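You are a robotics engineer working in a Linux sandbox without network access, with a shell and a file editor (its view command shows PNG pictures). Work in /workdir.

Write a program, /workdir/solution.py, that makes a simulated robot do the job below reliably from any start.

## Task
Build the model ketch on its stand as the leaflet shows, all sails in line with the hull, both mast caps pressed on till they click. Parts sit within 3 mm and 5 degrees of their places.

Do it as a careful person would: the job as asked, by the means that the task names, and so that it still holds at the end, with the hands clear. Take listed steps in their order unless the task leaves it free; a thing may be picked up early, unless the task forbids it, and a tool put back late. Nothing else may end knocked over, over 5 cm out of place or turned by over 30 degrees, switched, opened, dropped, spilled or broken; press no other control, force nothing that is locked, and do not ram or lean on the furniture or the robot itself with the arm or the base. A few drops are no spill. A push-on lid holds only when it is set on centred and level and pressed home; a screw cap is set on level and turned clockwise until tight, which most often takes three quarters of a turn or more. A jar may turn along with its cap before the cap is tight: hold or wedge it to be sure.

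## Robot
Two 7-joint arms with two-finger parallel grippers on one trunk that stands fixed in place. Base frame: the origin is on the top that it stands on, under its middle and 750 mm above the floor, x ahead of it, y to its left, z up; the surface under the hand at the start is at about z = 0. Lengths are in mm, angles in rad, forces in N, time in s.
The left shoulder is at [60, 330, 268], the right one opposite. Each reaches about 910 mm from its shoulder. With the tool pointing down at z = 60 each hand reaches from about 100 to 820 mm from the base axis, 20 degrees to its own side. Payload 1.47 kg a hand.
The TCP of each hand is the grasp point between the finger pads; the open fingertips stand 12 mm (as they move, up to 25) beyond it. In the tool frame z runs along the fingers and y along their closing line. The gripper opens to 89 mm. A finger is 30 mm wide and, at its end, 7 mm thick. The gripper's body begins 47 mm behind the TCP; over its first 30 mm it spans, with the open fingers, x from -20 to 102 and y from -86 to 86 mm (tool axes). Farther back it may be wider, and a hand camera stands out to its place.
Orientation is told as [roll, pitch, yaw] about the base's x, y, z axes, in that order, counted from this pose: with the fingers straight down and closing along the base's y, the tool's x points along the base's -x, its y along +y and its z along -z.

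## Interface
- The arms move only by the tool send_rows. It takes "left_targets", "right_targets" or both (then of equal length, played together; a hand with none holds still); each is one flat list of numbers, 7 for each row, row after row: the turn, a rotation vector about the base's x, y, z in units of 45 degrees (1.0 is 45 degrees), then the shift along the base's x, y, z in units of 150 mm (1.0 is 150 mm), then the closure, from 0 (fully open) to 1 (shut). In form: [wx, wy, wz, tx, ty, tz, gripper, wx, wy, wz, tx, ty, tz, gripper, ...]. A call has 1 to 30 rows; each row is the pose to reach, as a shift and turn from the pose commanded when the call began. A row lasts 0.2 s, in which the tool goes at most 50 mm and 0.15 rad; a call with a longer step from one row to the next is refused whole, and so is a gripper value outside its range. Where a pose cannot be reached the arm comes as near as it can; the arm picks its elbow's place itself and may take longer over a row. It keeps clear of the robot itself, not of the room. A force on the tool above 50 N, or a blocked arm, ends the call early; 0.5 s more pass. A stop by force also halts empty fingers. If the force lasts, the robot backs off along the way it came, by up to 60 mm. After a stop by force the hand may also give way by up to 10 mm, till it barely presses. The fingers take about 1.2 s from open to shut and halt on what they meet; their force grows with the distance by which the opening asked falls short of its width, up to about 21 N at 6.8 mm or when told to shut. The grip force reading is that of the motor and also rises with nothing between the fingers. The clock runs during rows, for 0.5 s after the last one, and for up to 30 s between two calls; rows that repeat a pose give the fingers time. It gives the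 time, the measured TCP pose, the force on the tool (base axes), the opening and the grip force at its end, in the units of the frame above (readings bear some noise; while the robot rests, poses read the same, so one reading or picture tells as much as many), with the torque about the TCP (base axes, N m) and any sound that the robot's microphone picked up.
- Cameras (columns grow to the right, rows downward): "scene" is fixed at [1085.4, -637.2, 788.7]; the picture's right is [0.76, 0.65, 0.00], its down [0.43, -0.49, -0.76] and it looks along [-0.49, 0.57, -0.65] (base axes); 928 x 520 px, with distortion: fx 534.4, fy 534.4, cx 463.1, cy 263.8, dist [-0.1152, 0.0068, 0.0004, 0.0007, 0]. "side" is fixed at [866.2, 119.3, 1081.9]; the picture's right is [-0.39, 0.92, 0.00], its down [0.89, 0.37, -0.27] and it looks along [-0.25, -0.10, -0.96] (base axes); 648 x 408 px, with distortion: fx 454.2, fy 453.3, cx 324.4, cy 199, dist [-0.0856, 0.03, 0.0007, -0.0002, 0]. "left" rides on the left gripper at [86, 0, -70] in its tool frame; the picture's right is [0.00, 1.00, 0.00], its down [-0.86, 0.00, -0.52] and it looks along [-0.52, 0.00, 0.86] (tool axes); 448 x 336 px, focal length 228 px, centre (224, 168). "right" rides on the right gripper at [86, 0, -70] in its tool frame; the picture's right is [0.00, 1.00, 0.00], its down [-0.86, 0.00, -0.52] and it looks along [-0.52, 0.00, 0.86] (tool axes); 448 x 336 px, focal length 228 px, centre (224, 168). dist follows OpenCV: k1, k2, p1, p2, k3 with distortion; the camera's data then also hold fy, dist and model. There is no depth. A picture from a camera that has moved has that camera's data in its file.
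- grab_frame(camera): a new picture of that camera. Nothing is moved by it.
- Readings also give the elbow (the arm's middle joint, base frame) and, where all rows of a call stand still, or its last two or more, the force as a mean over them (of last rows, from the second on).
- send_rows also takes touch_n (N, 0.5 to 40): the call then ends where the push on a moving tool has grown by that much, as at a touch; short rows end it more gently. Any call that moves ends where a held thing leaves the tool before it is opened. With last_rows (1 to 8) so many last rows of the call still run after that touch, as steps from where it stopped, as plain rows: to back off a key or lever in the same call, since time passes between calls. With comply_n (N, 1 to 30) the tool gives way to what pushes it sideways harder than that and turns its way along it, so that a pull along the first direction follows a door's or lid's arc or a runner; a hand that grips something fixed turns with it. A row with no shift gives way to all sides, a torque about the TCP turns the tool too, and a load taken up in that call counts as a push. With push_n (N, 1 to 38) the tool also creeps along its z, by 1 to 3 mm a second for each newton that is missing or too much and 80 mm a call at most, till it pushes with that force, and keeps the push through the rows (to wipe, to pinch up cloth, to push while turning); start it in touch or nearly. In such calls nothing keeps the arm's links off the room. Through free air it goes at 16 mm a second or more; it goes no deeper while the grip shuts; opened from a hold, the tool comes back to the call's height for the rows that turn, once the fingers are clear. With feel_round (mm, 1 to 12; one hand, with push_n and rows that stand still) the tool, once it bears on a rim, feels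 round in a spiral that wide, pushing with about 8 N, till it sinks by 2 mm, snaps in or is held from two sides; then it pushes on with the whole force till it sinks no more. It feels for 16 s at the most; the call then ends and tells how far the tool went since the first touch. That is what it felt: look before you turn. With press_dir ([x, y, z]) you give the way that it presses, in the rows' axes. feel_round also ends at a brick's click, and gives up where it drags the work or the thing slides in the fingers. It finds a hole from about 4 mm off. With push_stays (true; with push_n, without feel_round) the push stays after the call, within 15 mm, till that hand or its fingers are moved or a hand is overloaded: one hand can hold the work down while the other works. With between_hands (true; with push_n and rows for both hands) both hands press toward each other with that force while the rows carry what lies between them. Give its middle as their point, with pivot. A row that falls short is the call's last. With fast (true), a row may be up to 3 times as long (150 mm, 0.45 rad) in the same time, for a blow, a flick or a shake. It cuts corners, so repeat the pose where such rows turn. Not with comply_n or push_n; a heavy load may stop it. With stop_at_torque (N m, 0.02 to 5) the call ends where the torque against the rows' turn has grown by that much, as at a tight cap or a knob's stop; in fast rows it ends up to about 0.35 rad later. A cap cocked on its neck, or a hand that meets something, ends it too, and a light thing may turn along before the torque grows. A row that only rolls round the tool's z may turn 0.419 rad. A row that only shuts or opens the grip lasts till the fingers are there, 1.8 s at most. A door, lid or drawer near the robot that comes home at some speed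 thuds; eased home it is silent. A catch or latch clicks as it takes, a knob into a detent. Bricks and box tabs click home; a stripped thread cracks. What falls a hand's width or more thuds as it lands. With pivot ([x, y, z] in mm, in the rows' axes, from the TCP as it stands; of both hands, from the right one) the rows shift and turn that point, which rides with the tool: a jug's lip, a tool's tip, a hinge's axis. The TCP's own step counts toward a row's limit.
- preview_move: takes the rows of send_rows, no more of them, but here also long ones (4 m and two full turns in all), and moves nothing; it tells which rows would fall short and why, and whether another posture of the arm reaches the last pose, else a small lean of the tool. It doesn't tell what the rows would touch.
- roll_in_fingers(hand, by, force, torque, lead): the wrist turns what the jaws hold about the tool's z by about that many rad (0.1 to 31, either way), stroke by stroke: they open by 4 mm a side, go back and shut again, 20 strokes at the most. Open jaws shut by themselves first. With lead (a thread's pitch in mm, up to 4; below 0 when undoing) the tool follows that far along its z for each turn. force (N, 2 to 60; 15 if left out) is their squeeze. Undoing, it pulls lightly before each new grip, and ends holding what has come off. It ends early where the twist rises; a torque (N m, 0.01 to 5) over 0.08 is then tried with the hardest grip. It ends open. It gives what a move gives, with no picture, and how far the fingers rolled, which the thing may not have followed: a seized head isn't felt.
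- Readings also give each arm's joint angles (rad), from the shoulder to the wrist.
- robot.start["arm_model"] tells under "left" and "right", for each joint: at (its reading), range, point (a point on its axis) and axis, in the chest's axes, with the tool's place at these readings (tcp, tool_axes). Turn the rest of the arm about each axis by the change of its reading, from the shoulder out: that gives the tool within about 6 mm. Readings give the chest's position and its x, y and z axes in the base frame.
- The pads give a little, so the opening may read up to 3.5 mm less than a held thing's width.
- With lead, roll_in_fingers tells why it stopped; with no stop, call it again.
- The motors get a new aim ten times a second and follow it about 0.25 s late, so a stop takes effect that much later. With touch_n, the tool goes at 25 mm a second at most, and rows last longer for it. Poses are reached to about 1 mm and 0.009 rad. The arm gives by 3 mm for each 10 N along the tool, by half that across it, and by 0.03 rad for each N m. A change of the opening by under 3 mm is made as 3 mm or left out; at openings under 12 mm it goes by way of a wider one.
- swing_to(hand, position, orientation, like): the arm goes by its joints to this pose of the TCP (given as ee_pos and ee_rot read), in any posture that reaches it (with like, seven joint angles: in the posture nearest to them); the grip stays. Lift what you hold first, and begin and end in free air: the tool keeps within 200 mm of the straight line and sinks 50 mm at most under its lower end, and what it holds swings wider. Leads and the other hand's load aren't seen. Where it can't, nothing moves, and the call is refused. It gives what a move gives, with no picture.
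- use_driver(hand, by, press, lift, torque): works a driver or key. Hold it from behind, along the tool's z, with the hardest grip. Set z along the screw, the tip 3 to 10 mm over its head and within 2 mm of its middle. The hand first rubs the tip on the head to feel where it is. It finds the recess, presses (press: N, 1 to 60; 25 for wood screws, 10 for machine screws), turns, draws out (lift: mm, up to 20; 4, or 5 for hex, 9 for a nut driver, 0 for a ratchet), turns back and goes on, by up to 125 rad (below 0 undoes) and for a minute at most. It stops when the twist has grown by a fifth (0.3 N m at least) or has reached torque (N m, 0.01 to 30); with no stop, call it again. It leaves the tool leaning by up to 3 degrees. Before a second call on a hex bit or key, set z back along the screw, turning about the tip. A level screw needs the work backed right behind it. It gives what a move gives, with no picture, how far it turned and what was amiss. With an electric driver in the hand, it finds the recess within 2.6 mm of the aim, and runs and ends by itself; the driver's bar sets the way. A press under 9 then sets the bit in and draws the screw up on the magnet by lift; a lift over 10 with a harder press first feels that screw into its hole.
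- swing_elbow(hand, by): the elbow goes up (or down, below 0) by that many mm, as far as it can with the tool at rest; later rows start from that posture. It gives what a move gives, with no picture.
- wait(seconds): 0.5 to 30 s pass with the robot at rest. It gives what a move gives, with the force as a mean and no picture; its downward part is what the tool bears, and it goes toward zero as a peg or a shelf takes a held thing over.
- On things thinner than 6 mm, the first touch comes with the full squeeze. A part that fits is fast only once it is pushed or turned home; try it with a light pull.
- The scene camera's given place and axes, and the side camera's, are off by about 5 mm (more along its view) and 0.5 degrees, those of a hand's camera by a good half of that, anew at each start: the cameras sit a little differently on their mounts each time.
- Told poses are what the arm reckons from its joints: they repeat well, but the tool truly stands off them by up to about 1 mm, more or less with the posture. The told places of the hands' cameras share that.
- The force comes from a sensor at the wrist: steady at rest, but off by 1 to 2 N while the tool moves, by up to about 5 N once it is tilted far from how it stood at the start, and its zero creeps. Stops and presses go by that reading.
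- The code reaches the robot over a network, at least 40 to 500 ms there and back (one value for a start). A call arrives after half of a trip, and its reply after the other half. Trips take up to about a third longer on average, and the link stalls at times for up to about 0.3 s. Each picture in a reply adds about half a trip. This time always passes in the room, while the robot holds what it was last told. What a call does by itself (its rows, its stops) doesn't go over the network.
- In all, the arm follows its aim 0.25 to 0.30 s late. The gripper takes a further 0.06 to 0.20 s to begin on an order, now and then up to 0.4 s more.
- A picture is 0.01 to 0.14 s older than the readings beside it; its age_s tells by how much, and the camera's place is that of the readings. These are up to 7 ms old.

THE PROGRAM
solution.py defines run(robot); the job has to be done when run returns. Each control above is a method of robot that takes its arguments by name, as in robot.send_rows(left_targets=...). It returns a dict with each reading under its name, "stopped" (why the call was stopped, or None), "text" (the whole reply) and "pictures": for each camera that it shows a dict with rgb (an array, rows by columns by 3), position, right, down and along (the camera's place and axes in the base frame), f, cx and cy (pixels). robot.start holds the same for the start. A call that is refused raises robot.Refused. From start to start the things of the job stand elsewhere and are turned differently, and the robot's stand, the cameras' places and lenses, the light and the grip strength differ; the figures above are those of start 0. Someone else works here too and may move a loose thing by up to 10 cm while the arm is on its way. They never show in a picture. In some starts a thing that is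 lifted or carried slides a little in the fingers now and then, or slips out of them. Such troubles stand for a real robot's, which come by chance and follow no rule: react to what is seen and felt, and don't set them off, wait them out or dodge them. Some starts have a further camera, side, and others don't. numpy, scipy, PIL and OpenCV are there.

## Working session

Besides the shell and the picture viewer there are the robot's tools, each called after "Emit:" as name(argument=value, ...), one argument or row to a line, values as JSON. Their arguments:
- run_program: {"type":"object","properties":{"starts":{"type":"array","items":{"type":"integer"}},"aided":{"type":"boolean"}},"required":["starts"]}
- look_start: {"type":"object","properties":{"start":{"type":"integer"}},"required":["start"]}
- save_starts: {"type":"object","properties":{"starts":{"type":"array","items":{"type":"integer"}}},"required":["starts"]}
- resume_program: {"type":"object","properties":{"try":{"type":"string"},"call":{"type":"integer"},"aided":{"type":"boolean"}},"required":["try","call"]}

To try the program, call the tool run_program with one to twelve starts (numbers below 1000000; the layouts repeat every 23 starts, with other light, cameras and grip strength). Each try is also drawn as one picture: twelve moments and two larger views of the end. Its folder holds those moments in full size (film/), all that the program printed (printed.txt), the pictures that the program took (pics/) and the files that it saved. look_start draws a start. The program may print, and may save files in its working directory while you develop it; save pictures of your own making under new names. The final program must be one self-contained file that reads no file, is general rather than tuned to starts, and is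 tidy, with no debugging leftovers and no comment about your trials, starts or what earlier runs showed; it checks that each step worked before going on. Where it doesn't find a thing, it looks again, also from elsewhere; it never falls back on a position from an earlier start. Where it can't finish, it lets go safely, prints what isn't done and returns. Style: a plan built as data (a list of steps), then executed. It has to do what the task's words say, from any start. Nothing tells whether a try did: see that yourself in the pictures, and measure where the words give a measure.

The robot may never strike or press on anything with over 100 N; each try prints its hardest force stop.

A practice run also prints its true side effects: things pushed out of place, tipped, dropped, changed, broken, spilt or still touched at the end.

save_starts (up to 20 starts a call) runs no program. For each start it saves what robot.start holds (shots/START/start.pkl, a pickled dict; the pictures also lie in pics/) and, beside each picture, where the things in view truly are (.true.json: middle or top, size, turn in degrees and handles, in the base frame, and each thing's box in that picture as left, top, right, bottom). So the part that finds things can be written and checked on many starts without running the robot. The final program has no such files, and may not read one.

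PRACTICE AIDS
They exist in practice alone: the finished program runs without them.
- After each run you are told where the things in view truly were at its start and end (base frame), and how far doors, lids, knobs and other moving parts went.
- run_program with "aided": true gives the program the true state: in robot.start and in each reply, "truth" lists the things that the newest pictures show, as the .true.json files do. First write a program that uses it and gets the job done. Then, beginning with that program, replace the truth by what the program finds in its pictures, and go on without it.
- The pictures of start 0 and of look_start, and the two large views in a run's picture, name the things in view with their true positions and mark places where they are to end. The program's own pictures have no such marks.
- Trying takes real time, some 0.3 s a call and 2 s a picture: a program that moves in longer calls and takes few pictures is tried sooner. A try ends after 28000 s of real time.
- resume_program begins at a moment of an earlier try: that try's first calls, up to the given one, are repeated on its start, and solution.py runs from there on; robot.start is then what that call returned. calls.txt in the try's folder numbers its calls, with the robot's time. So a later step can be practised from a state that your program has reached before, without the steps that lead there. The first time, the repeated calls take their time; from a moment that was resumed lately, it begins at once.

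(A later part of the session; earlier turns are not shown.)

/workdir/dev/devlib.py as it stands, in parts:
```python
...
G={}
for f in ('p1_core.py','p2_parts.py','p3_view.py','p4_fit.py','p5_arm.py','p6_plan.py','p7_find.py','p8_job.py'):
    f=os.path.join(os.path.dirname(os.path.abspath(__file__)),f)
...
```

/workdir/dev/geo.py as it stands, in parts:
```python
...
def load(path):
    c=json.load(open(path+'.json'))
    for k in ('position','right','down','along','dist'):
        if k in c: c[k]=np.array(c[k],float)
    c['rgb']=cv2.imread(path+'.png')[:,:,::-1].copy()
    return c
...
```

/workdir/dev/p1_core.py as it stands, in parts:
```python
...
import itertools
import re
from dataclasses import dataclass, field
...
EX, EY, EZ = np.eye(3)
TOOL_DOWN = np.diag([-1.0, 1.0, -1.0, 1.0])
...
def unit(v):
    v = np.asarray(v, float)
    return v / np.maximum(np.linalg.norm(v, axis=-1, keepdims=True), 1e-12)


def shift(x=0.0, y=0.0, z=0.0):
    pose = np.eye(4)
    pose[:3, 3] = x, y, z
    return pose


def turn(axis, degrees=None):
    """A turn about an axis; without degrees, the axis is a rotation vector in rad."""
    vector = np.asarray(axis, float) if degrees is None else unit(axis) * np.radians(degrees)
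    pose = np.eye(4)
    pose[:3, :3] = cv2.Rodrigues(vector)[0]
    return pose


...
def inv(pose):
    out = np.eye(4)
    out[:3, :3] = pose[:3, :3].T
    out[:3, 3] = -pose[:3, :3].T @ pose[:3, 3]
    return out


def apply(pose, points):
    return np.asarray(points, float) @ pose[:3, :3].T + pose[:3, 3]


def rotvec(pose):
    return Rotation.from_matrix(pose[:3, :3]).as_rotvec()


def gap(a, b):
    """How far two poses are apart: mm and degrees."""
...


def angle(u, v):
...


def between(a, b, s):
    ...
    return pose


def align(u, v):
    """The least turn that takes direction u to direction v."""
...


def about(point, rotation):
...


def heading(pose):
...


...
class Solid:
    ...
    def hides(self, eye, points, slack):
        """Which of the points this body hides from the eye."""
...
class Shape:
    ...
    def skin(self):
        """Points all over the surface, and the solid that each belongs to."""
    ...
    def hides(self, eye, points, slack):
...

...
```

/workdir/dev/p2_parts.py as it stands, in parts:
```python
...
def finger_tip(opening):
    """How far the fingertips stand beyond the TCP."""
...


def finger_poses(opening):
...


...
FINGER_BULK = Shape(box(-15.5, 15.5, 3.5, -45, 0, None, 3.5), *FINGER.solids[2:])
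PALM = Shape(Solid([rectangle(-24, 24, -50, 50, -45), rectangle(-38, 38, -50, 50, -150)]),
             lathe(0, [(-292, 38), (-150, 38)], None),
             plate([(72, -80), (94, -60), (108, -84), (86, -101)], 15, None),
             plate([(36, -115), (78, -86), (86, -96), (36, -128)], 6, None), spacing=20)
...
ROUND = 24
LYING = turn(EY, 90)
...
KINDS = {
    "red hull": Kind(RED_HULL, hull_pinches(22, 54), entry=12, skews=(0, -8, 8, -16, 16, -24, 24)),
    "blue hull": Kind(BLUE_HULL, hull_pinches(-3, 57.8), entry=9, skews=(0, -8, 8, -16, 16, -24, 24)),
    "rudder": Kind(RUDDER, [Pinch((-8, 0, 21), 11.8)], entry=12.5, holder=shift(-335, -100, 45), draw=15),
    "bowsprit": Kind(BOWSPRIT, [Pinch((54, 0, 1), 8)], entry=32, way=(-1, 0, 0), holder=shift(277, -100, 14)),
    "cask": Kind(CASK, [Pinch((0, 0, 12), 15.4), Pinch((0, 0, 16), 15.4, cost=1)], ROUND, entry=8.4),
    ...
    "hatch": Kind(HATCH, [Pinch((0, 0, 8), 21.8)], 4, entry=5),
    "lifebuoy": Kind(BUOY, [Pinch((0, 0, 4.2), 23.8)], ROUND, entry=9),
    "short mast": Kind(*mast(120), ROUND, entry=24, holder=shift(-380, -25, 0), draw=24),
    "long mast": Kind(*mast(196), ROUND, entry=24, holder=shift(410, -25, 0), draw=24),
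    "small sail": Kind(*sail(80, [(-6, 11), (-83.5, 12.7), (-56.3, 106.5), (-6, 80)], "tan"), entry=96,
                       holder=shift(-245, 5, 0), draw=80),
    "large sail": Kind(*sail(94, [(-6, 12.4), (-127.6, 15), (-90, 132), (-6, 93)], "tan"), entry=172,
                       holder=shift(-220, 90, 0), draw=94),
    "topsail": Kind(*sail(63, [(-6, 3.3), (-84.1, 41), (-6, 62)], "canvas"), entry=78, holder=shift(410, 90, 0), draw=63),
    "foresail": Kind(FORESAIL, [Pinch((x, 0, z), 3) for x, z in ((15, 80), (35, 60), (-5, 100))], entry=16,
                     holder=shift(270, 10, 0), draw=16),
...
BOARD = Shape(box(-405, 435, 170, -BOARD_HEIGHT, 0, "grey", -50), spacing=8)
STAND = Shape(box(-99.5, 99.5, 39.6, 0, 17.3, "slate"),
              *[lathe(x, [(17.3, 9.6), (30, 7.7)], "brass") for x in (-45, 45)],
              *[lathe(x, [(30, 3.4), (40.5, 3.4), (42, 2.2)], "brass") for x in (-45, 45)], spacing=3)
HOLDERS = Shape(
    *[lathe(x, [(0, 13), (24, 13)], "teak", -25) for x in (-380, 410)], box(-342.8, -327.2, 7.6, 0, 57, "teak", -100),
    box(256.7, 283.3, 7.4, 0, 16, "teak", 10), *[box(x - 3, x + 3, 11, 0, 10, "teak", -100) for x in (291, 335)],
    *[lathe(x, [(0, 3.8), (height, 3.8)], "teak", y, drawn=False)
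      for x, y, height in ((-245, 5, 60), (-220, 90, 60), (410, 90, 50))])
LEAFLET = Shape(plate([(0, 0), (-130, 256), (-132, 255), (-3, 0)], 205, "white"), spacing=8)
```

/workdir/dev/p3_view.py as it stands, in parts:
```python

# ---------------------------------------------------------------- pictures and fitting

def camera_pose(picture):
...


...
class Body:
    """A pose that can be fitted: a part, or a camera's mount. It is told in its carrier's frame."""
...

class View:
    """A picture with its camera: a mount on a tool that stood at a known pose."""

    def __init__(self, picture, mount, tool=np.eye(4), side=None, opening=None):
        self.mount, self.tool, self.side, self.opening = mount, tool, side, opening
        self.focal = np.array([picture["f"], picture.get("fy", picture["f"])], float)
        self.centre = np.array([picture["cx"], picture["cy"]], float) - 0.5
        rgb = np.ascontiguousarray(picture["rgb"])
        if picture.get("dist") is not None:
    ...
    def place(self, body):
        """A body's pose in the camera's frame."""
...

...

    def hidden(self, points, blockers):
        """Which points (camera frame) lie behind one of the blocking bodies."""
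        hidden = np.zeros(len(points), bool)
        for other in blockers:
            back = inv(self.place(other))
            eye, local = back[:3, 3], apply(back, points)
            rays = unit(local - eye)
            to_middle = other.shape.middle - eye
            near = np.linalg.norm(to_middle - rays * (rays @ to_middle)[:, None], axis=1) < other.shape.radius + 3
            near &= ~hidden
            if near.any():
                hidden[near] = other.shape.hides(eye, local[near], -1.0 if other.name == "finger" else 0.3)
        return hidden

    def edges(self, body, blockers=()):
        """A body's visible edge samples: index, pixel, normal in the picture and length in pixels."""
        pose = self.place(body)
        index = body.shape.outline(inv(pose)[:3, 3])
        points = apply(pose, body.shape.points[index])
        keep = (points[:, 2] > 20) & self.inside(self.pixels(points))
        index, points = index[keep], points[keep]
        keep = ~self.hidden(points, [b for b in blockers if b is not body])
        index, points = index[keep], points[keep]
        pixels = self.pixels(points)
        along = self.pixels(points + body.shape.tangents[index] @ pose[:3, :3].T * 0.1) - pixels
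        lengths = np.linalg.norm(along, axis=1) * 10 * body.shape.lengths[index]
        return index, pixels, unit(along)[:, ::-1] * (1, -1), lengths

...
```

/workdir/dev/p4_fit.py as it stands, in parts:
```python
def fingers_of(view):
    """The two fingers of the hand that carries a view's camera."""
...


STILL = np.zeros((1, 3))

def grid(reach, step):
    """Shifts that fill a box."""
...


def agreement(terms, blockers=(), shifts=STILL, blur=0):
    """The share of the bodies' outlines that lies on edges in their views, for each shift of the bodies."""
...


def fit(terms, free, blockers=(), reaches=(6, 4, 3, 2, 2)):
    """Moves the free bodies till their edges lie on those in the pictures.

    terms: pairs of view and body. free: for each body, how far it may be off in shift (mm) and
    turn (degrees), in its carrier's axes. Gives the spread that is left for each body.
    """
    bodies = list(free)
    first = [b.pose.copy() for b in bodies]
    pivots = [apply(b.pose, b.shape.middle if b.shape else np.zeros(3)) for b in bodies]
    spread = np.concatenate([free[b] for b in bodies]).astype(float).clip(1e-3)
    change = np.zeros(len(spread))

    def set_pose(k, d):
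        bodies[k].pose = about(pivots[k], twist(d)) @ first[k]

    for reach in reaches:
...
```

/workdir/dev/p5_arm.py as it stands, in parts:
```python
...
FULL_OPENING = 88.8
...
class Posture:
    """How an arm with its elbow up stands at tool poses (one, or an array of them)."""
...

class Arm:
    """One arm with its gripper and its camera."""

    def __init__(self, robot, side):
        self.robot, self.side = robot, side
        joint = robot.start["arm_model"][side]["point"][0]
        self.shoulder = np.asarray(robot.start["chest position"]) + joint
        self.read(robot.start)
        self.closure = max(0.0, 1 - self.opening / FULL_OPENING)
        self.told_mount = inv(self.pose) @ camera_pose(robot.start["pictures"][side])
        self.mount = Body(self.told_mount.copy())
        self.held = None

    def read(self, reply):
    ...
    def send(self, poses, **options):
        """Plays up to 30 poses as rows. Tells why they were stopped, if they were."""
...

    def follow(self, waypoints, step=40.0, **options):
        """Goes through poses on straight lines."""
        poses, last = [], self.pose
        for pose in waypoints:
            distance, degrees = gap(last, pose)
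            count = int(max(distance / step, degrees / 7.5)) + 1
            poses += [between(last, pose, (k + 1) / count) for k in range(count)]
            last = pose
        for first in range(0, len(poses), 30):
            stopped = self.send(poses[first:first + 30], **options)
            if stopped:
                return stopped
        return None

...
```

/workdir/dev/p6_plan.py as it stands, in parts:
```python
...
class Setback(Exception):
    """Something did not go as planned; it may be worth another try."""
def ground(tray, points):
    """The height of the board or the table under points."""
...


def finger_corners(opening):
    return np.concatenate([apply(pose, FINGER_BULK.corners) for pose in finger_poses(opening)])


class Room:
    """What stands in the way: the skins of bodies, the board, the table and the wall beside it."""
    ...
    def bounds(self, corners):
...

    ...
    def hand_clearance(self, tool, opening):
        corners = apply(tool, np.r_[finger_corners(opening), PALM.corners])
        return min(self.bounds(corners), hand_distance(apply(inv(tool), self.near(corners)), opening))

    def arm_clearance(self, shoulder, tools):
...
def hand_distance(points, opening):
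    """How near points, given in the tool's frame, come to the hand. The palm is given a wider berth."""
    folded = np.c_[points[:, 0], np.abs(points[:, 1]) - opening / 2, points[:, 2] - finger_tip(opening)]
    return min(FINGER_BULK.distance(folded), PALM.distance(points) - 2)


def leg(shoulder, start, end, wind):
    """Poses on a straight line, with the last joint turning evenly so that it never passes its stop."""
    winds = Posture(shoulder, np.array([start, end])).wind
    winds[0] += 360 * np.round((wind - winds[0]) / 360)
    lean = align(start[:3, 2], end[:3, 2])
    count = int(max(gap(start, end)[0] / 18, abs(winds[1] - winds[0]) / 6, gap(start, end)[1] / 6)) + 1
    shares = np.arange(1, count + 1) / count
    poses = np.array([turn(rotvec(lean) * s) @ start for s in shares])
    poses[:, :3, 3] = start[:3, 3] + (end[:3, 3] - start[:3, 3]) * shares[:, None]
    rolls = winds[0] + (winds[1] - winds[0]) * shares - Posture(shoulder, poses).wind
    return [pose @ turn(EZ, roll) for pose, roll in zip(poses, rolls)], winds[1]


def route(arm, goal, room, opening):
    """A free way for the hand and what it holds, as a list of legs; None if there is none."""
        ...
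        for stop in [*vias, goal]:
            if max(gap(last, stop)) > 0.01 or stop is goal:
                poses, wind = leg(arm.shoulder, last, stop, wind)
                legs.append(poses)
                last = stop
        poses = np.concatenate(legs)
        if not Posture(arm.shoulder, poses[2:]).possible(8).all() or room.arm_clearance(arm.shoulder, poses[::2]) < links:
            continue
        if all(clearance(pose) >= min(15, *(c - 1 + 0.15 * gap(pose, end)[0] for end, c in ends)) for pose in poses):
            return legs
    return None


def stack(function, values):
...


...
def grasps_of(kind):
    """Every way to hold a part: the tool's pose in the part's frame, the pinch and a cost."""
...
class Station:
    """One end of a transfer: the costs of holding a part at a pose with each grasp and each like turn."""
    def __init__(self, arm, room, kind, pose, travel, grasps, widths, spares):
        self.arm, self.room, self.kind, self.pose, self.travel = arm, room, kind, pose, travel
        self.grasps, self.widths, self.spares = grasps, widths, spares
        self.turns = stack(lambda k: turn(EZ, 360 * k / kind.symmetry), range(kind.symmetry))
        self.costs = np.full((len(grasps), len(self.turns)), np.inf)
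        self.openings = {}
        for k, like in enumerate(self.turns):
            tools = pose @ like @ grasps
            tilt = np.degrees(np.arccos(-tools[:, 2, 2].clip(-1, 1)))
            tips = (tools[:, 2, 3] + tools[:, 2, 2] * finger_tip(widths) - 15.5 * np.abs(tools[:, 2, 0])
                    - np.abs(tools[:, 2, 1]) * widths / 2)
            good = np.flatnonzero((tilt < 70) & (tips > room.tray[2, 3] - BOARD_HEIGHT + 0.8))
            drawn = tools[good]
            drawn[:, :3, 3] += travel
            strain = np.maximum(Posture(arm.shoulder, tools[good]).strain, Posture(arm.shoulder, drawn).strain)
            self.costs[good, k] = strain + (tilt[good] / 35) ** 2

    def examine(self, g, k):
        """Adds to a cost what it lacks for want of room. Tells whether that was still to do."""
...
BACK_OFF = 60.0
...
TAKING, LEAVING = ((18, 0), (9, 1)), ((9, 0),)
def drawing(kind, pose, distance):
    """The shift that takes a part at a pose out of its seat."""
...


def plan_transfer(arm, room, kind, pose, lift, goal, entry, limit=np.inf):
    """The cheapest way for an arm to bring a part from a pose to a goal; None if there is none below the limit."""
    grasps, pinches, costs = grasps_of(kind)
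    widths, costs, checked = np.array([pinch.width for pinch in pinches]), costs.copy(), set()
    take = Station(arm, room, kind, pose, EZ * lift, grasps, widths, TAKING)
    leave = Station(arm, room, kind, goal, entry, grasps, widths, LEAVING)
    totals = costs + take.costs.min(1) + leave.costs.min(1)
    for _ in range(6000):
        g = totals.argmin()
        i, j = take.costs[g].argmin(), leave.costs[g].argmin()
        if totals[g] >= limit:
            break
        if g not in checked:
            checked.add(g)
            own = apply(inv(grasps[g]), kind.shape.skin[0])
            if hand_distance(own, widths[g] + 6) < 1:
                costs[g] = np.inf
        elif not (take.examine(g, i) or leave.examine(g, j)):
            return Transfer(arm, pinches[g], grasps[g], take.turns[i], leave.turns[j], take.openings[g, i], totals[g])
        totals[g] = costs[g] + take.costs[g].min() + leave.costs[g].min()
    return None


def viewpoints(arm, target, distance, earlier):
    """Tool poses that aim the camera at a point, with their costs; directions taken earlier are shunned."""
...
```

```bash
cd /workdir/dev && cat >> p4_fit.py <<'E'


def seek(body, views, blockers, poses, reach, spread, keep=3):
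    """Tries a body at each of the poses, shifted within a box, and leaves it where it fits best. Gives its agreement."""
    terms = [(view, body) for view in views]
    body.pose = poses[0]
    pixel = min(np.linalg.norm(apply(view.place(body), body.shape.middle)) / view.focal[0] for view in views)
    shifts = grid(reach, 1.5 * pixel)
    shun = 0.02 * ((shifts / np.maximum(reach, 1e-3)) ** 2).sum(1)
    tried = []
    for pose in poses:
        body.pose = pose
        scores = agreement(terms, blockers, shifts, 1.0) - shun
        tried.append((scores.max(), shift(*shifts[scores.argmax()]) @ pose))
    fitted = []
    for _, body.pose in sorted(tried, key=first)[-keep:]:
        fit(terms, {body: spread}, blockers, (4, 3, 2, 2))
        fitted.append((agreement(terms, blockers)[0], body.pose))
    score, body.pose = max(fitted, key=first)
    return score


def track(body, views, blockers, spread, reach, turns=((0, 0, 0),)):
    """Fits a body where it is believed to be, unless it fits much better a little way off. Gives its agreement."""
    terms, believed = [(view, body) for view in views], body.pose
    fit(terms, {body: spread}, blockers, (4, 3, 2, 2))
    score, near = agreement(terms, blockers)[0], body.pose
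    middle = apply(believed, body.shape.middle)
    poses = [about(middle, turn(np.radians(degrees))) @ believed for degrees in turns]
    other = seek(body, views, blockers, poses, reach, np.maximum(spread, np.r_[np.abs(reach) / 4, np.ptp(turns, axis=0) / 8]), 2)
    if other > score + 0.05:
        return other
    body.pose = near
    return score
E
sed -i 's/^STILL = np.zeros((1, 3))/STILL = np.zeros((1, 3))\nfirst = operator.itemgetter(0)/; s/    first = \[b.pose.copy() for b in bodies\]/    before = [b.pose.copy() for b in bodies]/; s/twist(d)) @ first\[k\]/twist(d)) @ before[k]/' p4_fit.py; sed -i 's/^import re$/import operator/' p1_core.py
cat > p8_job.py <<'E'


# ---------------------------------------------------------------- the job

@dataclass
class Step:
    """A part, what it goes onto, and where on that."""
    part: str
    kind: str
    parent: str
    seat: tuple


PLAN = [
    Step("red hull", "red hull", "stand", (0, 0, 30)),
    Step("blue hull", "blue hull", "red hull", (0, 0, 47)),
    Step("rudder", "rudder", "blue hull", (-143, 0, -2)),
    Step("bowsprit", "bowsprit", "blue hull", (120, 0, 4.2)),
    Step("cask", "cask", "blue hull", (-29, 0, 0)),
    Step("hatch", "hatch", "blue hull", (76, 0, 0)),
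    Step("dinghy", "dinghy", "blue hull", (13, 0, 0)),
    Step("cabin", "cabin", "blue hull", (-62, 0, 0)),
    Step("lifebuoy", "lifebuoy", "cabin", (0, 0, 19.4)),
    Step("short mast", "short mast", "blue hull", (-95, 0, 0)),
    Step("long mast", "long mast", "blue hull", (50, 0, 0)),
    Step("small sail", "small sail", "short mast", (0, 0, 24)),
    Step("large sail", "large sail", "long mast", (0, 0, 24)),
    Step("topsail", "topsail", "long mast", (0, 0, 118)),
    Step("foresail", "foresail", "blue hull", (103, 0, 0)),
    Step("main cap", "cap", "long mast", (0, 0, 184)),
    Step("mizzen cap", "cap", "short mast", (0, 0, 108)),
]

RESTING = (3, 3, 0.7, 1, 1, 3)  # how far a part that stands somewhere may be off, in mm and degrees
HELD = (0.8, 0.3, 0.6, 0.8, 1.0, 0.8)
SEEN = 0.3  # the agreement from which a part counts as seen


@dataclass(eq=False)
class Part(Body):
    kind: Kind = None
    parent: Body = None
    seat: np.ndarray = None
    built: bool = False


def middle_of(body):
    return apply(body.pose, body.shape.middle)


class Job:
    def __init__(self, robot):
        self.robot = robot
        self.arms = [Arm(robot, side) for side in ("left", "right")]
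        self.views = [arm.view(robot.start["pictures"][arm.side]) for arm in self.arms]
        self.stand, self.board, self.holders, self.leaflet = (
            Body(None, shape, name) for shape, name in
            ((STAND, "stand"), (BOARD, "board"), (HOLDERS, "holders"), (LEAFLET, "leaflet")))
        self.parts = {}
        for step in PLAN:
            kind = KINDS[step.kind]
            self.parts[step.part] = Part(None, kind.shape, step.part, kind=kind, seat=shift(*step.seat),
                                         parent=self.parts.get(step.parent, self.stand))

    # ---- what is where

    def bodies(self, *but):
        """All that stands in a known place."""
        known = [self.stand, self.holders, self.leaflet, *self.parts.values()]
        return [b for b in known if b.pose is not None and b.carrier is None and b not in but]

    def room(self, arm, *but):
        return Room(self.board.pose, self.bodies(*but) + [Body(self.home(other), PALM) for other in self.arms if other is not arm])

    def goal(self, part):
        """Where a part belongs. On a mast it follows the mast's lean, but stays in line with the hull."""
        pose = part.parent.pose
        if part.parent is not self.stand and part.parent.kind.symmetry == ROUND:
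            keel = part.parent.parent.pose
            pose = shift(*pose[:3, 3] - keel[:3, 3]) @ about(keel[:3, 3], align(keel[:3, 2], pose[:3, 2])) @ keel
        return pose @ part.seat

    def error(self, part):
        """How far a part is from its place, in mm and degrees."""
        goal, count = self.goal(part), part.kind.symmetry
        distance = np.linalg.norm(middle_of(part) - apply(goal, part.shape.middle))
        if count == ROUND:
            return distance, angle(part.pose[:3, 2], goal[:3, 2])
        return distance, min(gap(part.pose, goal @ turn(EZ, 360 * k / count))[1] for k in range(count))

    # ---- moving and looking

    @staticmethod
    def home(arm):
        side = np.sign(arm.shoulder[1])
        return shift(390, 420 * side, 340) @ turn(EZ, 90 * side) @ TOOL_DOWN

    def move(self, arm, goal, opening=None):
        """Brings a hand to a pose by a free way, once the other one is out of the way."""
        for other in self.arms:
            if other is not arm and gap(other.pose, self.home(other))[0] > 20:
                self.travel(other, self.home(other))
        self.travel(arm, goal, opening)

    def travel(self, arm, goal, opening=None):
        room = self.room(arm)
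        wide = arm.opening if opening is None else max(opening, arm.opening)
        legs = route(arm, goal, room, wide)
        if legs is None:
            raise Setback("no free way")
        for k, poses in enumerate(legs):
            if opening is not None and k == len(legs) // 2:
                arm.closure = closure_for(opening)
            stopped = arm.play(poses[1:-1:2] + poses[-1:])
            if stopped:
                raise Setback(f"stopped on the way: {stopped}")
        if gap(arm.pose, goal)[0] > 3 and (arm.follow([goal]) or gap(arm.pose, goal)[0] > 3):
            raise Setback("the arm falls short")

    def look(self, arm):
        self.views.append(arm.look())
        return self.views[-1]

    def look_at(self, body, distance, earlier=(), arms=None):
        """Takes a picture of a body from a free place with a clear view, away from the earlier views."""
        target, blockers, found = middle_of(body), self.bodies(body), []
        sample = body.shape.skin[0][::max(1, len(body.shape.skin[0]) // 40)]
        for arm in arms or self.arms:
            poses, costs = viewpoints(arm, target, distance, [view.pose[:3, 3] for view in earlier])
            costs += 2 * any(gap(other.pose, self.home(other))[0] > 20 for other in self.arms if other is not arm)
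            room, best = self.room(arm), np.inf
            for k in np.argsort(costs):
                if costs[k] >= best:
                    break
                if room.hand_clearance(poses[k], FULL_OPENING) >= 12 and room.arm_clearance(arm.shoulder, poses[k:k + 1]) > 10:
                    eye = (poses[k] @ arm.mount.pose)[:3, 3]
                    cost = costs[k] + 8 * obscured(eye, apply(body.pose, sample), blockers).mean()
                    found.append((cost, arm, poses[k]))
                    best = min(best, cost)
        if not found:
            raise Setback(f"no view of the {body.name}")
        _, arm, pose = min(found, key=first)
        self.move(arm, pose, 80)
        return self.look(arm)

    def inspect(self, body, count=2, arms=None):
        views = []
        for _ in range(count):
            views.append(self.look_at(body, 135 + 0.8 * body.shape.radius, views, arms))
        return views

    # ---- getting ready

    def get_ready(self):
        for arm in self.arms:
            side = np.sign(arm.shoulder[1])
            arm.follow([shift(z=max(0, 330 - arm.pose[2, 3])) @ arm.pose])
            arm.play(leg(arm.shoulder, arm.pose, self.home(arm), arm.wind)[0])
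        for arm in self.arms:
            side = np.sign(arm.shoulder[1])
            for x, y, yaw, pitch, opening in ((560, 330, 180, 20, 30), (600, 80, 180, 20, 60), (500, 120, 90, 0, FULL_OPENING)):
                arm.closure = closure_for(opening)
                pose = shift(x, y * side - 70, 290) @ turn(EZ, yaw * side) @ turn(EY, pitch) @ TOOL_DOWN
                arm.play(leg(arm.shoulder, arm.pose, pose, arm.wind)[0])
                self.look(arm)
            arm.play(leg(arm.shoulder, arm.pose, self.home(arm), arm.wind)[0])
            self.fit_fingers(arm)
        self.find_tray()
        self.calibrate()
        self.find_parts()

    def fit_fingers(self, arm):
        """Corrects the camera's place on the hand by where it sees the fingers."""
        terms = [(view, finger) for view in self.views if view.side == arm.side for finger in fingers_of(view)]
        for reach, step, blur in ((8, 1.0, 1.5), (1.6, 0.4, 0)):
            shifts = grid([reach] * 3, step)
            arm.mount.pose = shift(*-shifts[agreement(terms, (), shifts, blur).argmax()]) @ arm.mount.pose
        fit(terms, {arm.mount: (2, 2, 2, 0.3, 0.3, 0.3)}, reaches=(3, 2, 2))

    def calibrate(self):
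        """Fits both cameras' mounts and the tray together, from views all round the stand."""
        close = [view for arm in self.arms[::-1] for view in self.inspect(self.stand, 3, [arm])]
        terms = [(view, finger) for view in self.views for finger in fingers_of(view)] + [(view, self.stand) for view in self.views]
        free = {self.stand: (2, 2, 1, 0.05, 0.05, 0.5), **{arm.mount: (1, 1, 1, 0.35, 0.35, 0.35) for arm in self.arms}}
        fit(terms, free, self.bodies(), (5, 4, 3, 2, 2))
        self.board.pose = self.holders.pose = self.stand.pose

    # ---- one part

    def locate(self, part):
        """Looks closely at a part and fits it; searches for it if it is not where it was."""
        views = self.inspect(part)
        score = track(part, views, self.bodies(part), RESTING, (6, 6, 0), [(0, 0, a) for a in (-8, 0, 8)])
        note(f"  located {part.name} {score:.2f}", part)
        if score < SEEN:
            self.search(part, views)
        return views

    def choose(self, part):
        kind, goal, best = part.kind, self.goal(part), None
        for arm in sorted(self.arms, key=lambda arm: np.linalg.norm(arm.shoulder - part.pose[:3, 3])):
            best = plan_transfer(arm, self.room(arm, part), kind, part.pose, kind.draw + 20, goal,
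                                 drawing(kind, goal, kind.entry + 12), best.cost if best else np.inf) or best
        if best is None:
            raise Setback("no grasp serves")
        return best

    def take(self, part, transfer, views):
        arm, pinch = transfer.arm, transfer.pinch
        part.pose = part.pose @ transfer.first
        self.move(arm, part.pose @ transfer.grasp @ shift(z=-BACK_OFF), transfer.opening)
        if abs(arm.opening - transfer.opening) > 2:
            arm.grip(transfer.opening)
        hover = self.look(arm)
        blockers = self.bodies(part)
        track(part, [hover], blockers, (1, 1, 0.5, 0.5, 0.5, 0.7), (3, 3, 0))
        score = agreement([(hover, part)], blockers)[0]
        note(f"  hover {score:.2f}", part)
        if score < SEEN:
            raise Setback("it is no longer there")
        tool = part.pose @ transfer.grasp
        arm.follow([tool @ shift(z=-finger_tip(pinch.width) - 20)])
        if arm.follow([tool], touch_n=5) and gap(arm.pose, tool)[0] > 2:
            arm.follow([tool @ shift(z=-BACK_OFF)])
            raise Setback("the fingers met something")
        around = self.look(arm)
        fit([(hover, part), (around, part)], {part: (1, 1, 1, 0.5, 0.5, 0.7)}, blockers, (3, 2, 2))
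        note("  around", part)
        arm.grip(0)
        note(f"  gripped {arm.opening} force {arm.force}")
        if abs(arm.opening - pinch.width) > 2.5 + 0.05 * pinch.width:
            arm.grip(transfer.opening)
            arm.follow([tool @ shift(z=-BACK_OFF)])
            raise Setback("the grip missed")
        held = inv(arm.pose) @ part.pose
        point, across = apply(held, pinch.point), held[:3, :3] @ pinch.across
        if len(part.kind.skews) == 1:
            held = about(point, align(across, EY * np.sign(across[1]))) @ held
        part.pose, part.carrier, arm.held = shift(y=-point[1]) @ held, arm.side, part
        arm.follow([shift(z=part.kind.draw + 20) @ arm.pose], step=12)
        self.check_hold(arm, [self.look(arm)])

    def check_hold(self, arm, views):
        part = arm.held
        before = part.pose
        score = track(part, views, (), HELD, (8, 0, 8), [(0, a, 0) for a in (-8, 0, 8)])
        d = part.pose @ inv(before)
        note(f"  held {score:.2f} opening {arm.opening} moved {(middle_of(part) - apply(before, part.shape.middle)).round(1)} {np.degrees(rotvec(d)).round(1)} force {arm.force}")

    def fit_seat(self, part, views):
        parent = part.parent
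        before = parent.pose
        spread = (1, 1, 0.7, 0.3, 0.3, 0.3)
        fit([(view, parent) for view in views], {parent: spread}, [*self.bodies(parent), part], (4, 3, 2, 2))
        note(f"  seat {agreement([(views[-1], parent)], [*self.bodies(parent), part])[0]:.2f} moved {(middle_of(parent) - apply(before, parent.shape.middle)).round(1)} {np.degrees(rotvec(parent.pose @ inv(before))).round(1)}")

    def put(self, arm, like):
        part, kind = arm.held, arm.held.kind

        def tool(back, aside=(0, 0, 0)):
            goal = self.goal(part) @ like
            return shift(*drawing(kind, goal, back) + aside) @ goal @ inv(part.pose)

        def short():
            way = drawing(kind, self.goal(part), 1)
            return (arm.pose - tool(0))[:3, 3] @ way

        self.move(arm, tool(kind.entry + 12))
        views = [self.look(arm)]
        self.check_hold(arm, views)
        self.fit_seat(part, views)
        arm.follow([tool(kind.entry + 3)])
        arm.follow([tool(kind.entry + 3)])
        free = arm.force
        for attempt in range(6):
            stopped = arm.follow([tool(-1.5)], touch_n=5)
            push = arm.force - free
            note(f"  in: short {short():.1f} push {push.round(1)} torque {arm.reply[arm.side + '_torque']} off {(arm.pose - tool(short()))[:3, 3].round(1)} {bool(stopped)} {arm.reply.get('sound', '')}")
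            if short() < 1.2:
                break
        views = [self.look(arm)]
        self.check_hold(arm, views)
        self.fit_seat(part, views)
        arm.grip(max(14, arm.opening + 9))
        part.pose, part.carrier, arm.held = arm.pose @ part.pose, None, None
        arm.follow([arm.pose @ shift(z=-BACK_OFF)], step=15)

    def verify(self, part):
        views = self.inspect(part)
        fit([(view, part.parent) for view in views], {part.parent: (1, 1, 1, 0.5, 0.5, 0.5)}, self.bodies(), (4, 3, 2, 2))
        score = track(part, views, self.bodies(part), (1.5, 1.5, 1.5, 2, 2, 2), (4, 4, 4))
        d = inv(self.goal(part)) @ part.pose
        note(f"  placed {score:.2f} error {np.round(self.error(part), 1)} rel {d[:3, 3].round(1)}", part)

    def build(self, step):
        part = self.parts[step.part]
        views = self.locate(part)
        transfer = self.choose(part)
        tool = part.pose @ transfer.first @ transfer.grasp
        note(f"  plan {transfer.arm.side} cost {transfer.cost:.1f} tilt {angle(tool[:3, 2], -EZ):.0f} grasp {transfer.grasp[:3, 3].round(1)} z {transfer.grasp[:3, 2].round(2)} x {transfer.grasp[:3, 0].round(2)} open {transfer.opening}")
        self.take(part, transfer, views)
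        self.put(transfer.arm, transfer.last)
        self.verify(part)
        part.built = True
E
python3 - <<'E'
s=open('p5_arm.py').read()
a=s.index("    def follow(")
s=s[:a]+'''    def play(self, poses, **options):
        for start in range(0, len(poses), 30):
            stopped = self.send(poses[start:start + 30], **options)
            if stopped:
                return stopped
        return None

    def follow(self, waypoints, step=40.0, **options):
        """Goes through poses on straight lines."""
        poses, last = [], self.pose
        for pose in waypoints:
            distance, degrees = gap(last, pose)
            count = int(max(distance / step, degrees / 7.5)) + 1
            poses += [between(last, pose, (k + 1) / count) for k in range(count)]
            last = pose
        return self.play(poses, **options)

    def grip(self, opening):
        self.closure = closure_for(opening)
        self.send([self.pose])

    def view(self, picture):
        return View(picture, self.mount, camera_pose(picture) @ inv(self.told_mount), self.side, self.opening)

    def look(self):
        return self.view(self.robot.grab_frame(camera=self.side)["pictures"][self.side])
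'''
s=s.replace("class Arm:",'''def closure_for(opening):
    return float(np.clip(1 - opening / FULL_OPENING, 0, 1))


class Arm:''').replace("max(0.0, 1 - self.opening / FULL_OPENING)","closure_for(self.opening)")
open('p5_arm.py','w').write(s)
s=open('p3_view.py').read()
a=s.index("    def hidden(");b=s.index("    def edges(")
s=s[:a]+s[b:]
s=s.replace("keep = ~self.hidden(points, [b for b in blockers if b is not body])","keep = ~obscured(np.zeros(3), points, [b for b in blockers if b is not body], self.place)")
s=s.replace("class View:",'''def obscured(eye, points, blockers, place=lambda body: body.pose):
    """Which points lie behind one of the blocking bodies."""
    hidden = np.zeros(len(points), bool)
    rays = unit(points - eye)
    for other in blockers:
        pose = place(other)
        to_middle = apply(pose, other.shape.middle) - eye
        near = ~hidden & (to_middle @ to_middle - (rays @ to_middle) ** 2 < (other.shape.radius + 3) ** 2)
        if near.any():
            back = inv(pose)
            hidden[near] = other.shape.hides(apply(back, eye), apply(back, points[near]), -1.0 if other.name == "finger" else 0.3)
    return hidden


class View:''')
open('p3_view.py','w').write(s)
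s=open('p8_job.py').read()
s=s.replace("arm.play(poses[1:-1:2] + poses[-1:])","arm.follow(poses[1:-1:2] + poses[-1:])")
s=s.replace("arm.play(leg(","arm.follow(leg(")
open('p8_job.py','w').write(s)
s=open('p6_plan.py').read()
s=s.replace("abs(winds[1] - winds[0]) / 6, gap(start, end)[1] / 6)","abs(winds[1] - winds[0]) / 3.5, gap(start, end)[1] / 3.5)")
open('p6_plan.py','w').write(s)
E
cat > d1.py <<'E'


# ======== development harness
import pickle, time, os, traceback
DEV=dict(truth={},meta=[],t0=time.time(),job=None,calls=0)
TN={"red hull":"red lower hull","blue hull":"blue upper hull","cask":"water cask","hatch":"fore hatch","cabin":"deck cabin","main cap":"mast cap","mizzen cap":"mast cap"}
def note(text,part=None):
    extra=''
    if part is not None and part.pose is not None and part.carrier is None:
        extra=' at %s hd %.1f tilt %.1f'%(middle_of(part).round(1),heading(part.pose),angle(part.pose[:3,2],EZ))
        t=DEV['truth'].get(TN.get(part.name,part.name))
        if t: extra+=' TRUE %s %s %s'%(t['centre'],t['yaw'],t['tilt'])
    print('[%d c%d v%d]'%(time.time()-DEV['t0'],DEV['calls'],len(DEV['meta'])),text+extra,flush=True)
class Spy:
    def __init__(s,robot): s.r=robot;s.start=robot.start;s.Refused=robot.Refused;s.see(robot.start)
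    def see(s,r):
        for t in r.get('truth',[]) or []:
            if 'centre' in t: DEV['truth'][t['name']]=t
    def __getattr__(s,n):
        f=getattr(s.r,n)
        def call(**k):
            r=f(**k);DEV['calls']+=1;s.see(r)
            for key in r:
                if 'sound' in key or 'heard' in key: print('   SOUND',key,r[key])
            return r
        return call
def state(job):
    return dict(arms=[(a.mount.pose.copy(),a.told_mount,a.shoulder,a.closure) for a in job.arms],
        bodies={b.name:(None if b.pose is None else b.pose.copy(),b.carrier,getattr(b,'built',False)) for b in [job.stand,job.board,job.holders,job.leaflet,*job.parts.values()]})
_look=Arm.look
def look(self):
    picture=self.robot.grab_frame(camera=self.side)["pictures"][self.side]
    DEV['meta'].append(dict(side=self.side,open=self.opening,cam={k:(cv2.imencode('.png',v)[1] if k=='rgb' else v) for k,v in picture.items()},state=state(DEV['job']),truth=dict(DEV['truth'])))
    return self.view(picture)
Arm.look=look
def truth_pose(part):
    t=DEV['truth'][TN.get(part.name,part.name)]
    R=turn(EZ,t['yaw'])
    if part.kind is KINDS['cap']: R=R@LYING
    return shift(*t['centre'])@R@shift(*-part.shape.middle)
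def dev_tray(self):
    m=DEV['truth']['long mast']['centre']
    self.stand.pose=self.board.pose=self.holders.pose=shift(round((m[0]+25)/50)*50-50,round((m[1]-395)/50)*50-15,11)@turn(EZ,90)
    self.leaflet.pose=shift(self.stand.pose[0,3]-160,self.stand.pose[1,3],0)
def dev_parts(self):
    for p in self.parts.values():
        if p.kind.holder is not None and p.name!='bowsprit': p.pose=self.stand.pose@p.kind.holder
        elif p.name=='bowsprit':
            t=DEV['truth']['bowsprit'];p.pose=shift(*t['centre'])@turn(EZ,t['yaw']+180)@shift(*-p.shape.middle)
        elif p.name!='mizzen cap' and TN.get(p.name,p.name) in DEV['truth']: p.pose=truth_pose(p)
def dev_search(self,part,views):
    note('  SEARCH by truth'); part.pose=truth_pose(part)
    track(part,self.inspect(part),self.bodies(part),RESTING,(6,6,0))
def run(robot):
    robot=Spy(robot);states={}
    try:
        if RESUME:
            S=pickle.load(open('/workdir/runs/%s/states.pkl'%RESUME[0],'rb'))[RESUME[1]]
            st=pickle.load(open('/workdir/shots/0/start.pkl','rb'))
            robot.start={**st,**robot.start,'pictures':st['pictures']}
        job=DEV['job']=Job(robot)
        if RESUME:
            job.views=[]
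            for a,s in zip(job.arms,S['arms']): a.mount.pose,a.told_mount,a.shoulder,a.closure=s
            for a in job.arms: a.read(robot.wait(seconds=.5))
            for b in [job.stand,job.board,job.holders,job.leaflet,*job.parts.values()]: b.pose,b.carrier,b.built=S['bodies'][b.name]
            DEV['calls']=S['calls']+2
        else: job.get_ready()
        note('ready %s %s'%(job.stand.pose[:3,3].round(1),[(a.mount.pose-a.told_mount)[:3,3].round(1) for a in job.arms]))
        for step in PLAN:
            if job.parts[step.part].built: continue
            if step.part==STOP: break
            job.arms[0].read(robot.wait(seconds=.5))
            states[step.part]=dict(state(job),calls=DEV['calls']);pickle.dump(states,open('states.pkl','wb'))
            note('== '+step.part)
            job.build(step)
    except Exception: traceback.print_exc(); print(traceback.format_exc()[-900:])
    pickle.dump(DEV['meta'],open('meta.pkl','wb'))
E
cat > x.py <<'E'
Job.find_tray=dev_tray;Job.find_parts=dev_parts;Job.search=dev_search
RESUME=None;STOP='main cap'
E
cat > b.sh <<'E'
#!/bin/bash
cd /workdir/dev; ./mk.sh p[1-8]_*.py d1.py x.py
E
chmod +x b.sh; mv p2_old.py old_p2.py; ./b.sh; sed -i "s/('p1_core.py','p2_parts.py'/('p1_core.py','p2_parts.py'/" devlib.py
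cat > t1.py <<'E'
from devlib import *
import time
exec(open('d1.py').read())
class R:
    start=pickle.load(open('../shots/0/start.pkl','rb'))
job=Job(R())
for f in ('scene','side'):
    for t in json.load(open(f'../shots/0/pics/000_{f}.true.json'))['things']: DEV['truth'][t['name']]=t
dev_tray(job);dev_parts(job)
for step in PLAN[:-1]:
    p=job.parts[step.part];t=time.time()
    tr=job.choose(p); tool=p.pose@tr.first@tr.grasp
    t1=time.time();a=tr.arm;a.pose=shift(z=p.kind.draw+20)@tool;a.wind=Posture(a.shoulder,a.pose).wind
    g=job.goal(p);a.held=p;p.pose=inv(tr.grasp);p.carrier=a.side
    legs=route(a,shift(*drawing(p.kind,g,p.kind.entry+12))@g@tr.last@tr.grasp,job.room(a),tr.pinch.width)
    print(p.name,a.side,'%.1f'%tr.cost,'tilt %.0f'%angle(tool[:3,2],-EZ),tr.grasp[:3,3].round(1),'z',tr.grasp[:3,2],'x',tr.grasp[:3,0],tr.opening,'%.1fs %.1fs'%(t1-t,time.time()-t1),legs and [l[-1][:3,3].round() for l in legs])
    p.pose=g;p.carrier=None;a.held=None
E
python3 t1.py
```

```text
red hull right 0.0 tilt 0 [ 0.   0.  27.9] z [ 0.  0. -1.] x [-1.  0.  0.] 72 1.1s 0.0s [array([ 675., -286.,   99.]), array([500., -65.,  99.]), array([500., -65.,  93.])]
blue hull left 0.0 tilt 0 [0.  0.  2.2] z [ 0.  0. -1.] x [-1.  0.  0.] 75.8 0.5s 0.1s [array([707., 158., 135.]), array([500., -65., 135.]), array([500., -65., 111.])]
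rudder right 0.0 tilt 0 [-8.   0.  33.9] z [ 0.  0. -1.] x [-1.  0.  0.] 29.8 0.1s 0.1s [array([ 558., -484.,  404.]), array([ 502., -356.,  404.]), array([ 500., -216.,  144.])]
bowsprit left 5.0 tilt 15 [44.6  0.  16.9] z [ 0.26  0.   -0.97] x [-0.97  0.   -0.26] 26 2.1s 0.3s [array([561., 249., 287.]), array([590.,  68., 287.]), array([500., 144., 109.])]
cask right 0.9 tilt 0 [ 0.  0. 28.] z [ 0.  0. -1.] x [-1.  0.  0.] 33.4 2.2s 0.1s [array([ 595., -200.,  178.]), array([500., -94., 178.]), array([500., -94., 136.])]
hatch right 2.6 tilt 0 [ 0.   0.  27.5] z [ 0.  0. -1.] x [-1.  0.  0.] 39.8 1.0s 0.1s [array([ 581., -249.,  178.]), array([500.,  11., 178.]), array([500.,  11., 132.])]Traceback (most recent call last):
  File "/workdir/dev/t1.py", line 12, in <module>
    tr=job.choose(p); tool=p.pose@tr.first@tr.grasp
  File "/workdir/dev/p8_job.py", line 205, in choose
    raise Setback("no grasp serves")
devlib.Setback: no grasp serves
```

```bash
cd /workdir/dev && sed -i 's/c - 1 + 0.15 \* gap(pose, end)\[0\] for/c - 1 + 0.2 * max(0, gap(pose, end)[0] - 50) for/' p6_plan.py && cat > t2.py <<'E'
exec(open('t1.py').read().split('for step in PLAN')[0])
for n in ('red hull','blue hull','cask','hatch'): job.parts[n].pose=job.goal(job.parts[n])
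p=job.parts['dinghy'];a=job.arms[0];room=job.room(a,p);g=job.goal(p)
grasps,pinches,costs=grasps_of(p.kind);w=np.array([x.width for x in pinches])
t=time.time()
take=Station(a,room,p.kind,p.pose,EZ*20,grasps,w,TAKING);leave=Station(a,room,p.kind,g,EZ*17,grasps,w,LEAVING)
print(np.isfinite(take.costs).sum(),np.isfinite(leave.costs).sum(),time.time()-t)
for S in (take,leave):
    t=time.time()
    for gg,k in np.argwhere(np.isfinite(S.costs)): S.examine(gg,k)
    print(np.isfinite(S.costs).sum(),time.time()-t)
    ok=np.isfinite(S.costs).any(1)
    print(sorted(set((round(angle(grasps[i][:3,2],-EZ)),pinches[i].width) for i in np.flatnonzero(ok))))
tot=costs+take.costs.min(1)+leave.costs.min(1);print(np.sort(tot)[:10])
E
python3 t2.py
```

```text
2332 3528 0.03162264823913574
204 6.729566335678101
[(0, 53), (8, 23.5), (8, 53), (15, 53), (23, 23.5), (23, 53), (30, 53), (38, 53)]
202 3.666398048400879
[(0, 23.5), (8, 23.5), (15, 23.5), (23, 23.5), (30, 23.5), (38, 23.5), (45, 23.5), (52, 23.5), (60, 23.5)]
[7.72 7.72 7.75 7.75 7.79 7.79 8.27 8.27 8.33 8.33]
```

```bash
cd /workdir/dev && python3 - <<'E'
s=open('p6_plan.py').read()
a=s.index("            tips = (tools");b=s.index("            drawn = tools[good]")
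s=s[:a]+'''            good = np.flatnonzero(tilt < 70)
            corners = tips[good] @ tools[good, :3, :3].transpose(0, 2, 1) + tools[good, None, :3, 3]
            height = (corners[..., 2] - ground(room.tray, corners)).min(1)
            good = good[height >= 0.8]
'''+s[b:]
s=s.replace('''        self.openings = {}
''','''        self.openings = {}
        tips = np.stack([np.c_[np.full(len(widths), x), y * widths / 2, finger_tip(widths)] for x in (-15.5, 15.5) for y in (-1, 1)], 1)
''')
s=s.replace("for _ in range(6000):","while True:").replace('''        if totals[g] >= limit:
            break
''','''        if totals[g] >= limit:
            return None
''').replace('''leave.costs[g].min()
    return None
''','''leave.costs[g].min()
''')
s=s.replace("def finger_corners(opening):\n    return np.concatenate([apply(pose, FINGER_BULK.corners) for pose in finger_poses(opening)])","@cache\ndef hand_corners(opening):\n    return np.concatenate([PALM.corners] + [apply(pose, FINGER_BULK.corners) for pose in finger_poses(opening)])")
s=s.replace("np.r_[finger_corners(opening), PALM.corners]","hand_corners(opening)")
s=s.replace("limit=np.inf):","limit):")
s=s.replace("        return min(self.bounds(corners), hand_distance(apply(inv(tool), self.near(corners)), opening))","        return min(self.bounds(corners), hand_distance(apply(inv(tool), self.near(corners)), opening))")
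s=s.replace('''    folded = np.c_[points[:, 0], np.abs(points[:, 1]) - opening / 2, points[:, 2] - finger_tip(opening)]
    return min(FINGER_BULK.distance(folded), PALM.distance(points) - 2)''','''    folded = points[np.abs(points[:, 0]) < 18 + FAR]
    folded[:, 1] = np.abs(folded[:, 1])
    least = FINGER_BULK.distance(folded - (0, opening / 2, finger_tip(opening)))
    return least if least < 0 else min(least, PALM.distance(points) - 2)''')
open('p6_plan.py','w').write(s)
s=open('p8_job.py').read()
s=s.replace("best.cost if best else np.inf","best.cost if best else 25")
open('p8_job.py','w').write(s)
E
python3 t1.py
```

```text
red hull right 0.0 tilt 0 [ 0.   0.  27.9] z [ 0.  0. -1.] x [-1.  0.  0.] 72 1.1s 0.0s [array([ 675., -286.,   99.]), array([500., -65.,  99.]), array([500., -65.,  93.])]
blue hull left 0.0 tilt 0 [0.  0.  2.2] z [ 0.  0. -1.] x [-1.  0.  0.] 75.8 0.5s 0.0s [array([707., 158., 135.]), array([500., -65., 135.]), array([500., -65., 111.])]
rudder right 0.0 tilt 0 [-8.   0.  33.9] z [ 0.  0. -1.] x [-1.  0.  0.] 29.8 0.1s 0.0s [array([ 600., -408.,  164.]), array([ 500., -216.,  164.]), array([ 500., -216.,  144.])]
bowsprit left 5.0 tilt 15 [44.6  0.  16.9] z [ 0.26  0.   -0.97] x [-0.97  0.   -0.26] 26 1.5s 0.3s [array([560., 277., 235.]), array([506.,  99., 235.]), array([500., 144., 109.])]
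cask right 0.9 tilt 0 [ 0.  0. 28.] z [ 0.  0. -1.] x [-1.  0.  0.] 33.4 1.3s 0.1s [array([ 595., -200.,  178.]), array([500., -94., 178.]), array([500., -94., 136.])]
hatch right 2.6 tilt 0 [ 0.   0.  27.5] z [ 0.  0. -1.] x [-1.  0.  0.] 39.8 0.3s 0.1s [array([ 581., -249.,  178.]), array([500.,  11., 178.]), array([500.,  11., 132.])]Traceback (most recent call last):
  File "/workdir/dev/t1.py", line 12, in <module>
    tr=job.choose(p); tool=p.pose@tr.first@tr.grasp
  File "/workdir/dev/p8_job.py", line 205, in choose
    raise Setback("no grasp serves")
devlib.Setback: no grasp serves
```

```bash
cd /workdir/dev && cat >> t2.py <<'E'
for i in np.argsort(tot)[:12]: print(tot[i].round(1),grasps[i][:3,3],grasps[i][:3,2],hand_distance(apply(inv(grasps[i]),p.shape.skin[0]),w[i]+6))
print(plan_transfer(a,room,p.kind,p.pose,20,g,EZ*17,25))
for n in ('rudder','bowsprit'): job.parts[n].pose=job.goal(job.parts[n])
print(plan_transfer(a,job.room(a,p),p.kind,p.pose,20,g,EZ*17,25))
E
python3 t2.py; grep -n "def hand_distance" -A8 p6_plan.py
```

```text
216 3528 0.027882099151611328
70 0.7705256938934326
[(0, 53), (8, 23.5), (8, 53), (15, 53), (23, 23.5)]
202 2.57596755027771
[(0, 23.5), (8, 23.5), (15, 23.5), (23, 23.5), (30, 23.5), (38, 23.5), (45, 23.5), (52, 23.5), (60, 23.5)]
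[7.72 7.72 7.75 7.75 7.79 7.79 8.27 8.27  inf  inf]
7.7 [ 7.82  0.   28.09] [-0.13 -0.   -0.99] 3.3523178644145
7.7 [-7.82  0.   28.09] [ 0.13  0.   -0.99] 3.3523178644145
7.8 [ 7.82  0.   28.09] [-0.13  0.   -0.99] 3.3523178644145
7.8 [-7.82 -0.   28.09] [ 0.13  0.   -0.99] 3.3523178644145
7.8 [ 0.85  0.   31.08] [ 0.38  0.   -0.92] 3.3523178644145
7.8 [-0.85 -0.   31.08] [-0.38 -0.   -0.92] 3.3523178644145
8.3 [ 0.85  0.   31.08] [ 0.38  0.   -0.92] 3.3523178644145
8.3 [-0.85  0.   31.08] [-0.38  0.   -0.92] 3.3523178644145
inf [-0.    7.55 -7.08] [ 0.   -0.5   0.87] 3.1000000000000014
inf [-0.    3.22 -9.58] [ 0.   -0.5   0.87] 3.1000000000000014
inf [-0.   11.88 -4.58] [ 0.   -0.5   0.87] 3.1000000000000014
inf [  0.    -1.11 -12.08] [ 0.   -0.5   0.87] 3.1000000000000014
Transfer(arm=<devlib.Arm object at 0x7fce58054c20>, pinch=Pinch(point=(0, 0, 7), width=23.5, across=(0, 1, 0), cost=0.0), grasp=array([[ 0.99,  0.  , -0.13,  7.82],
       [ 0.  , -1.  , -0.  ,  0.  ],
       [-0.13,  0.  , -0.99, 28.09],
       [ 0.  ,  0.  ,  0.  ,  1.  ]]), first=array([[1., 0., 0., 0.],
       [0., 1., 0., 0.],
       [0., 0., 1., 0.],
       [0., 0., 0., 1.]]), last=array([[-1., -0.,  0.,  0.],
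       [ 0., -1.,  0.,  0.],
       [ 0.,  0.,  1.,  0.],
       [ 0.,  0.,  0.,  1.]]), opening=np.float64(41.5), cost=np.float64(7.717772118252364))
None
60:def hand_distance(points, opening):
61-    """How near points, given in the tool's frame, come to the hand. The palm is given a wider berth."""
62-    folded = points[np.abs(points[:, 0]) < 18 + FAR]
63-    folded[:, 1] = np.abs(folded[:, 1])
64-    least = FINGER_BULK.distance(folded - (0, opening / 2, finger_tip(opening)))
65-    return least if least < 0 else min(least, PALM.distance(points) - 2)
66-
67-
68-def leg(shoulder, start, end, wind):
```

```bash
cd /workdir/dev && cat > t3.py <<'E'
exec(open('t1.py').read().split('for step in PLAN')[0])
for n in ('red hull','blue hull','cask','hatch'): job.parts[n].pose=job.goal(job.parts[n])
p=job.parts['dinghy'];a=job.arms[0];room=job.room(a,p);g=job.goal(p)
tr=plan_transfer(a,room,p.kind,p.pose,20,g,EZ*17,25)
for k in range(2):
  for T in (p.pose@tr.first@tr.grasp,g@tr.last@tr.grasp):
    print(T[:3,3],T[:3,0],[round(room.hand_clearance(T@shift(z=-b),32.5),1) for b in (0,15,35,60)],room.arm_clearance(a.shoulder,T[None]),Posture(a.shoulder,T).strain)
  for n in ('rudder','bowsprit'): job.parts[n].pose=job.goal(job.parts[n])
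  room=job.room(a,p)
print(a.shoulder,job.leaflet.pose[:3,3], apply(job.leaflet.pose,LEAFLET.corners))
E
python3 t3.py
```

```text
[542.68 149.21  38.59] [ 0.09 -0.99 -0.13] [np.float64(0.8), np.float64(2.8), np.float64(5.5), np.float64(8.8)] 20.0 0.026484434173610048
[500.   -59.82 116.09] [-0.   -0.99 -0.13] [np.float64(1.7), np.float64(13.2), np.float64(14.8), 18.0] 20.0 0.010349916199147697
[542.68 149.21  38.59] [ 0.09 -0.99 -0.13] [np.float64(-9.9), np.float64(-17.9), np.float64(-3.0), np.float64(8.8)] 20.0 0.026484434173610048
[500.   -59.82 116.09] [-0.   -0.99 -0.13] [np.float64(1.7), np.float64(13.2), np.float64(14.8), 18.0] 20.0 0.010349916199147697
[ 60.1 330.1 268.1] [340. -65.   0.] [[ 340. -270.    0.]
 [ 210. -270.  256.]
 [ 208. -270.  255.]
 [ 337. -270.    0.]
 [ 340.  140.    0.]
 [ 210.  140.  256.]
 [ 208.  140.  255.]
 [ 337.  140.    0.]]
```

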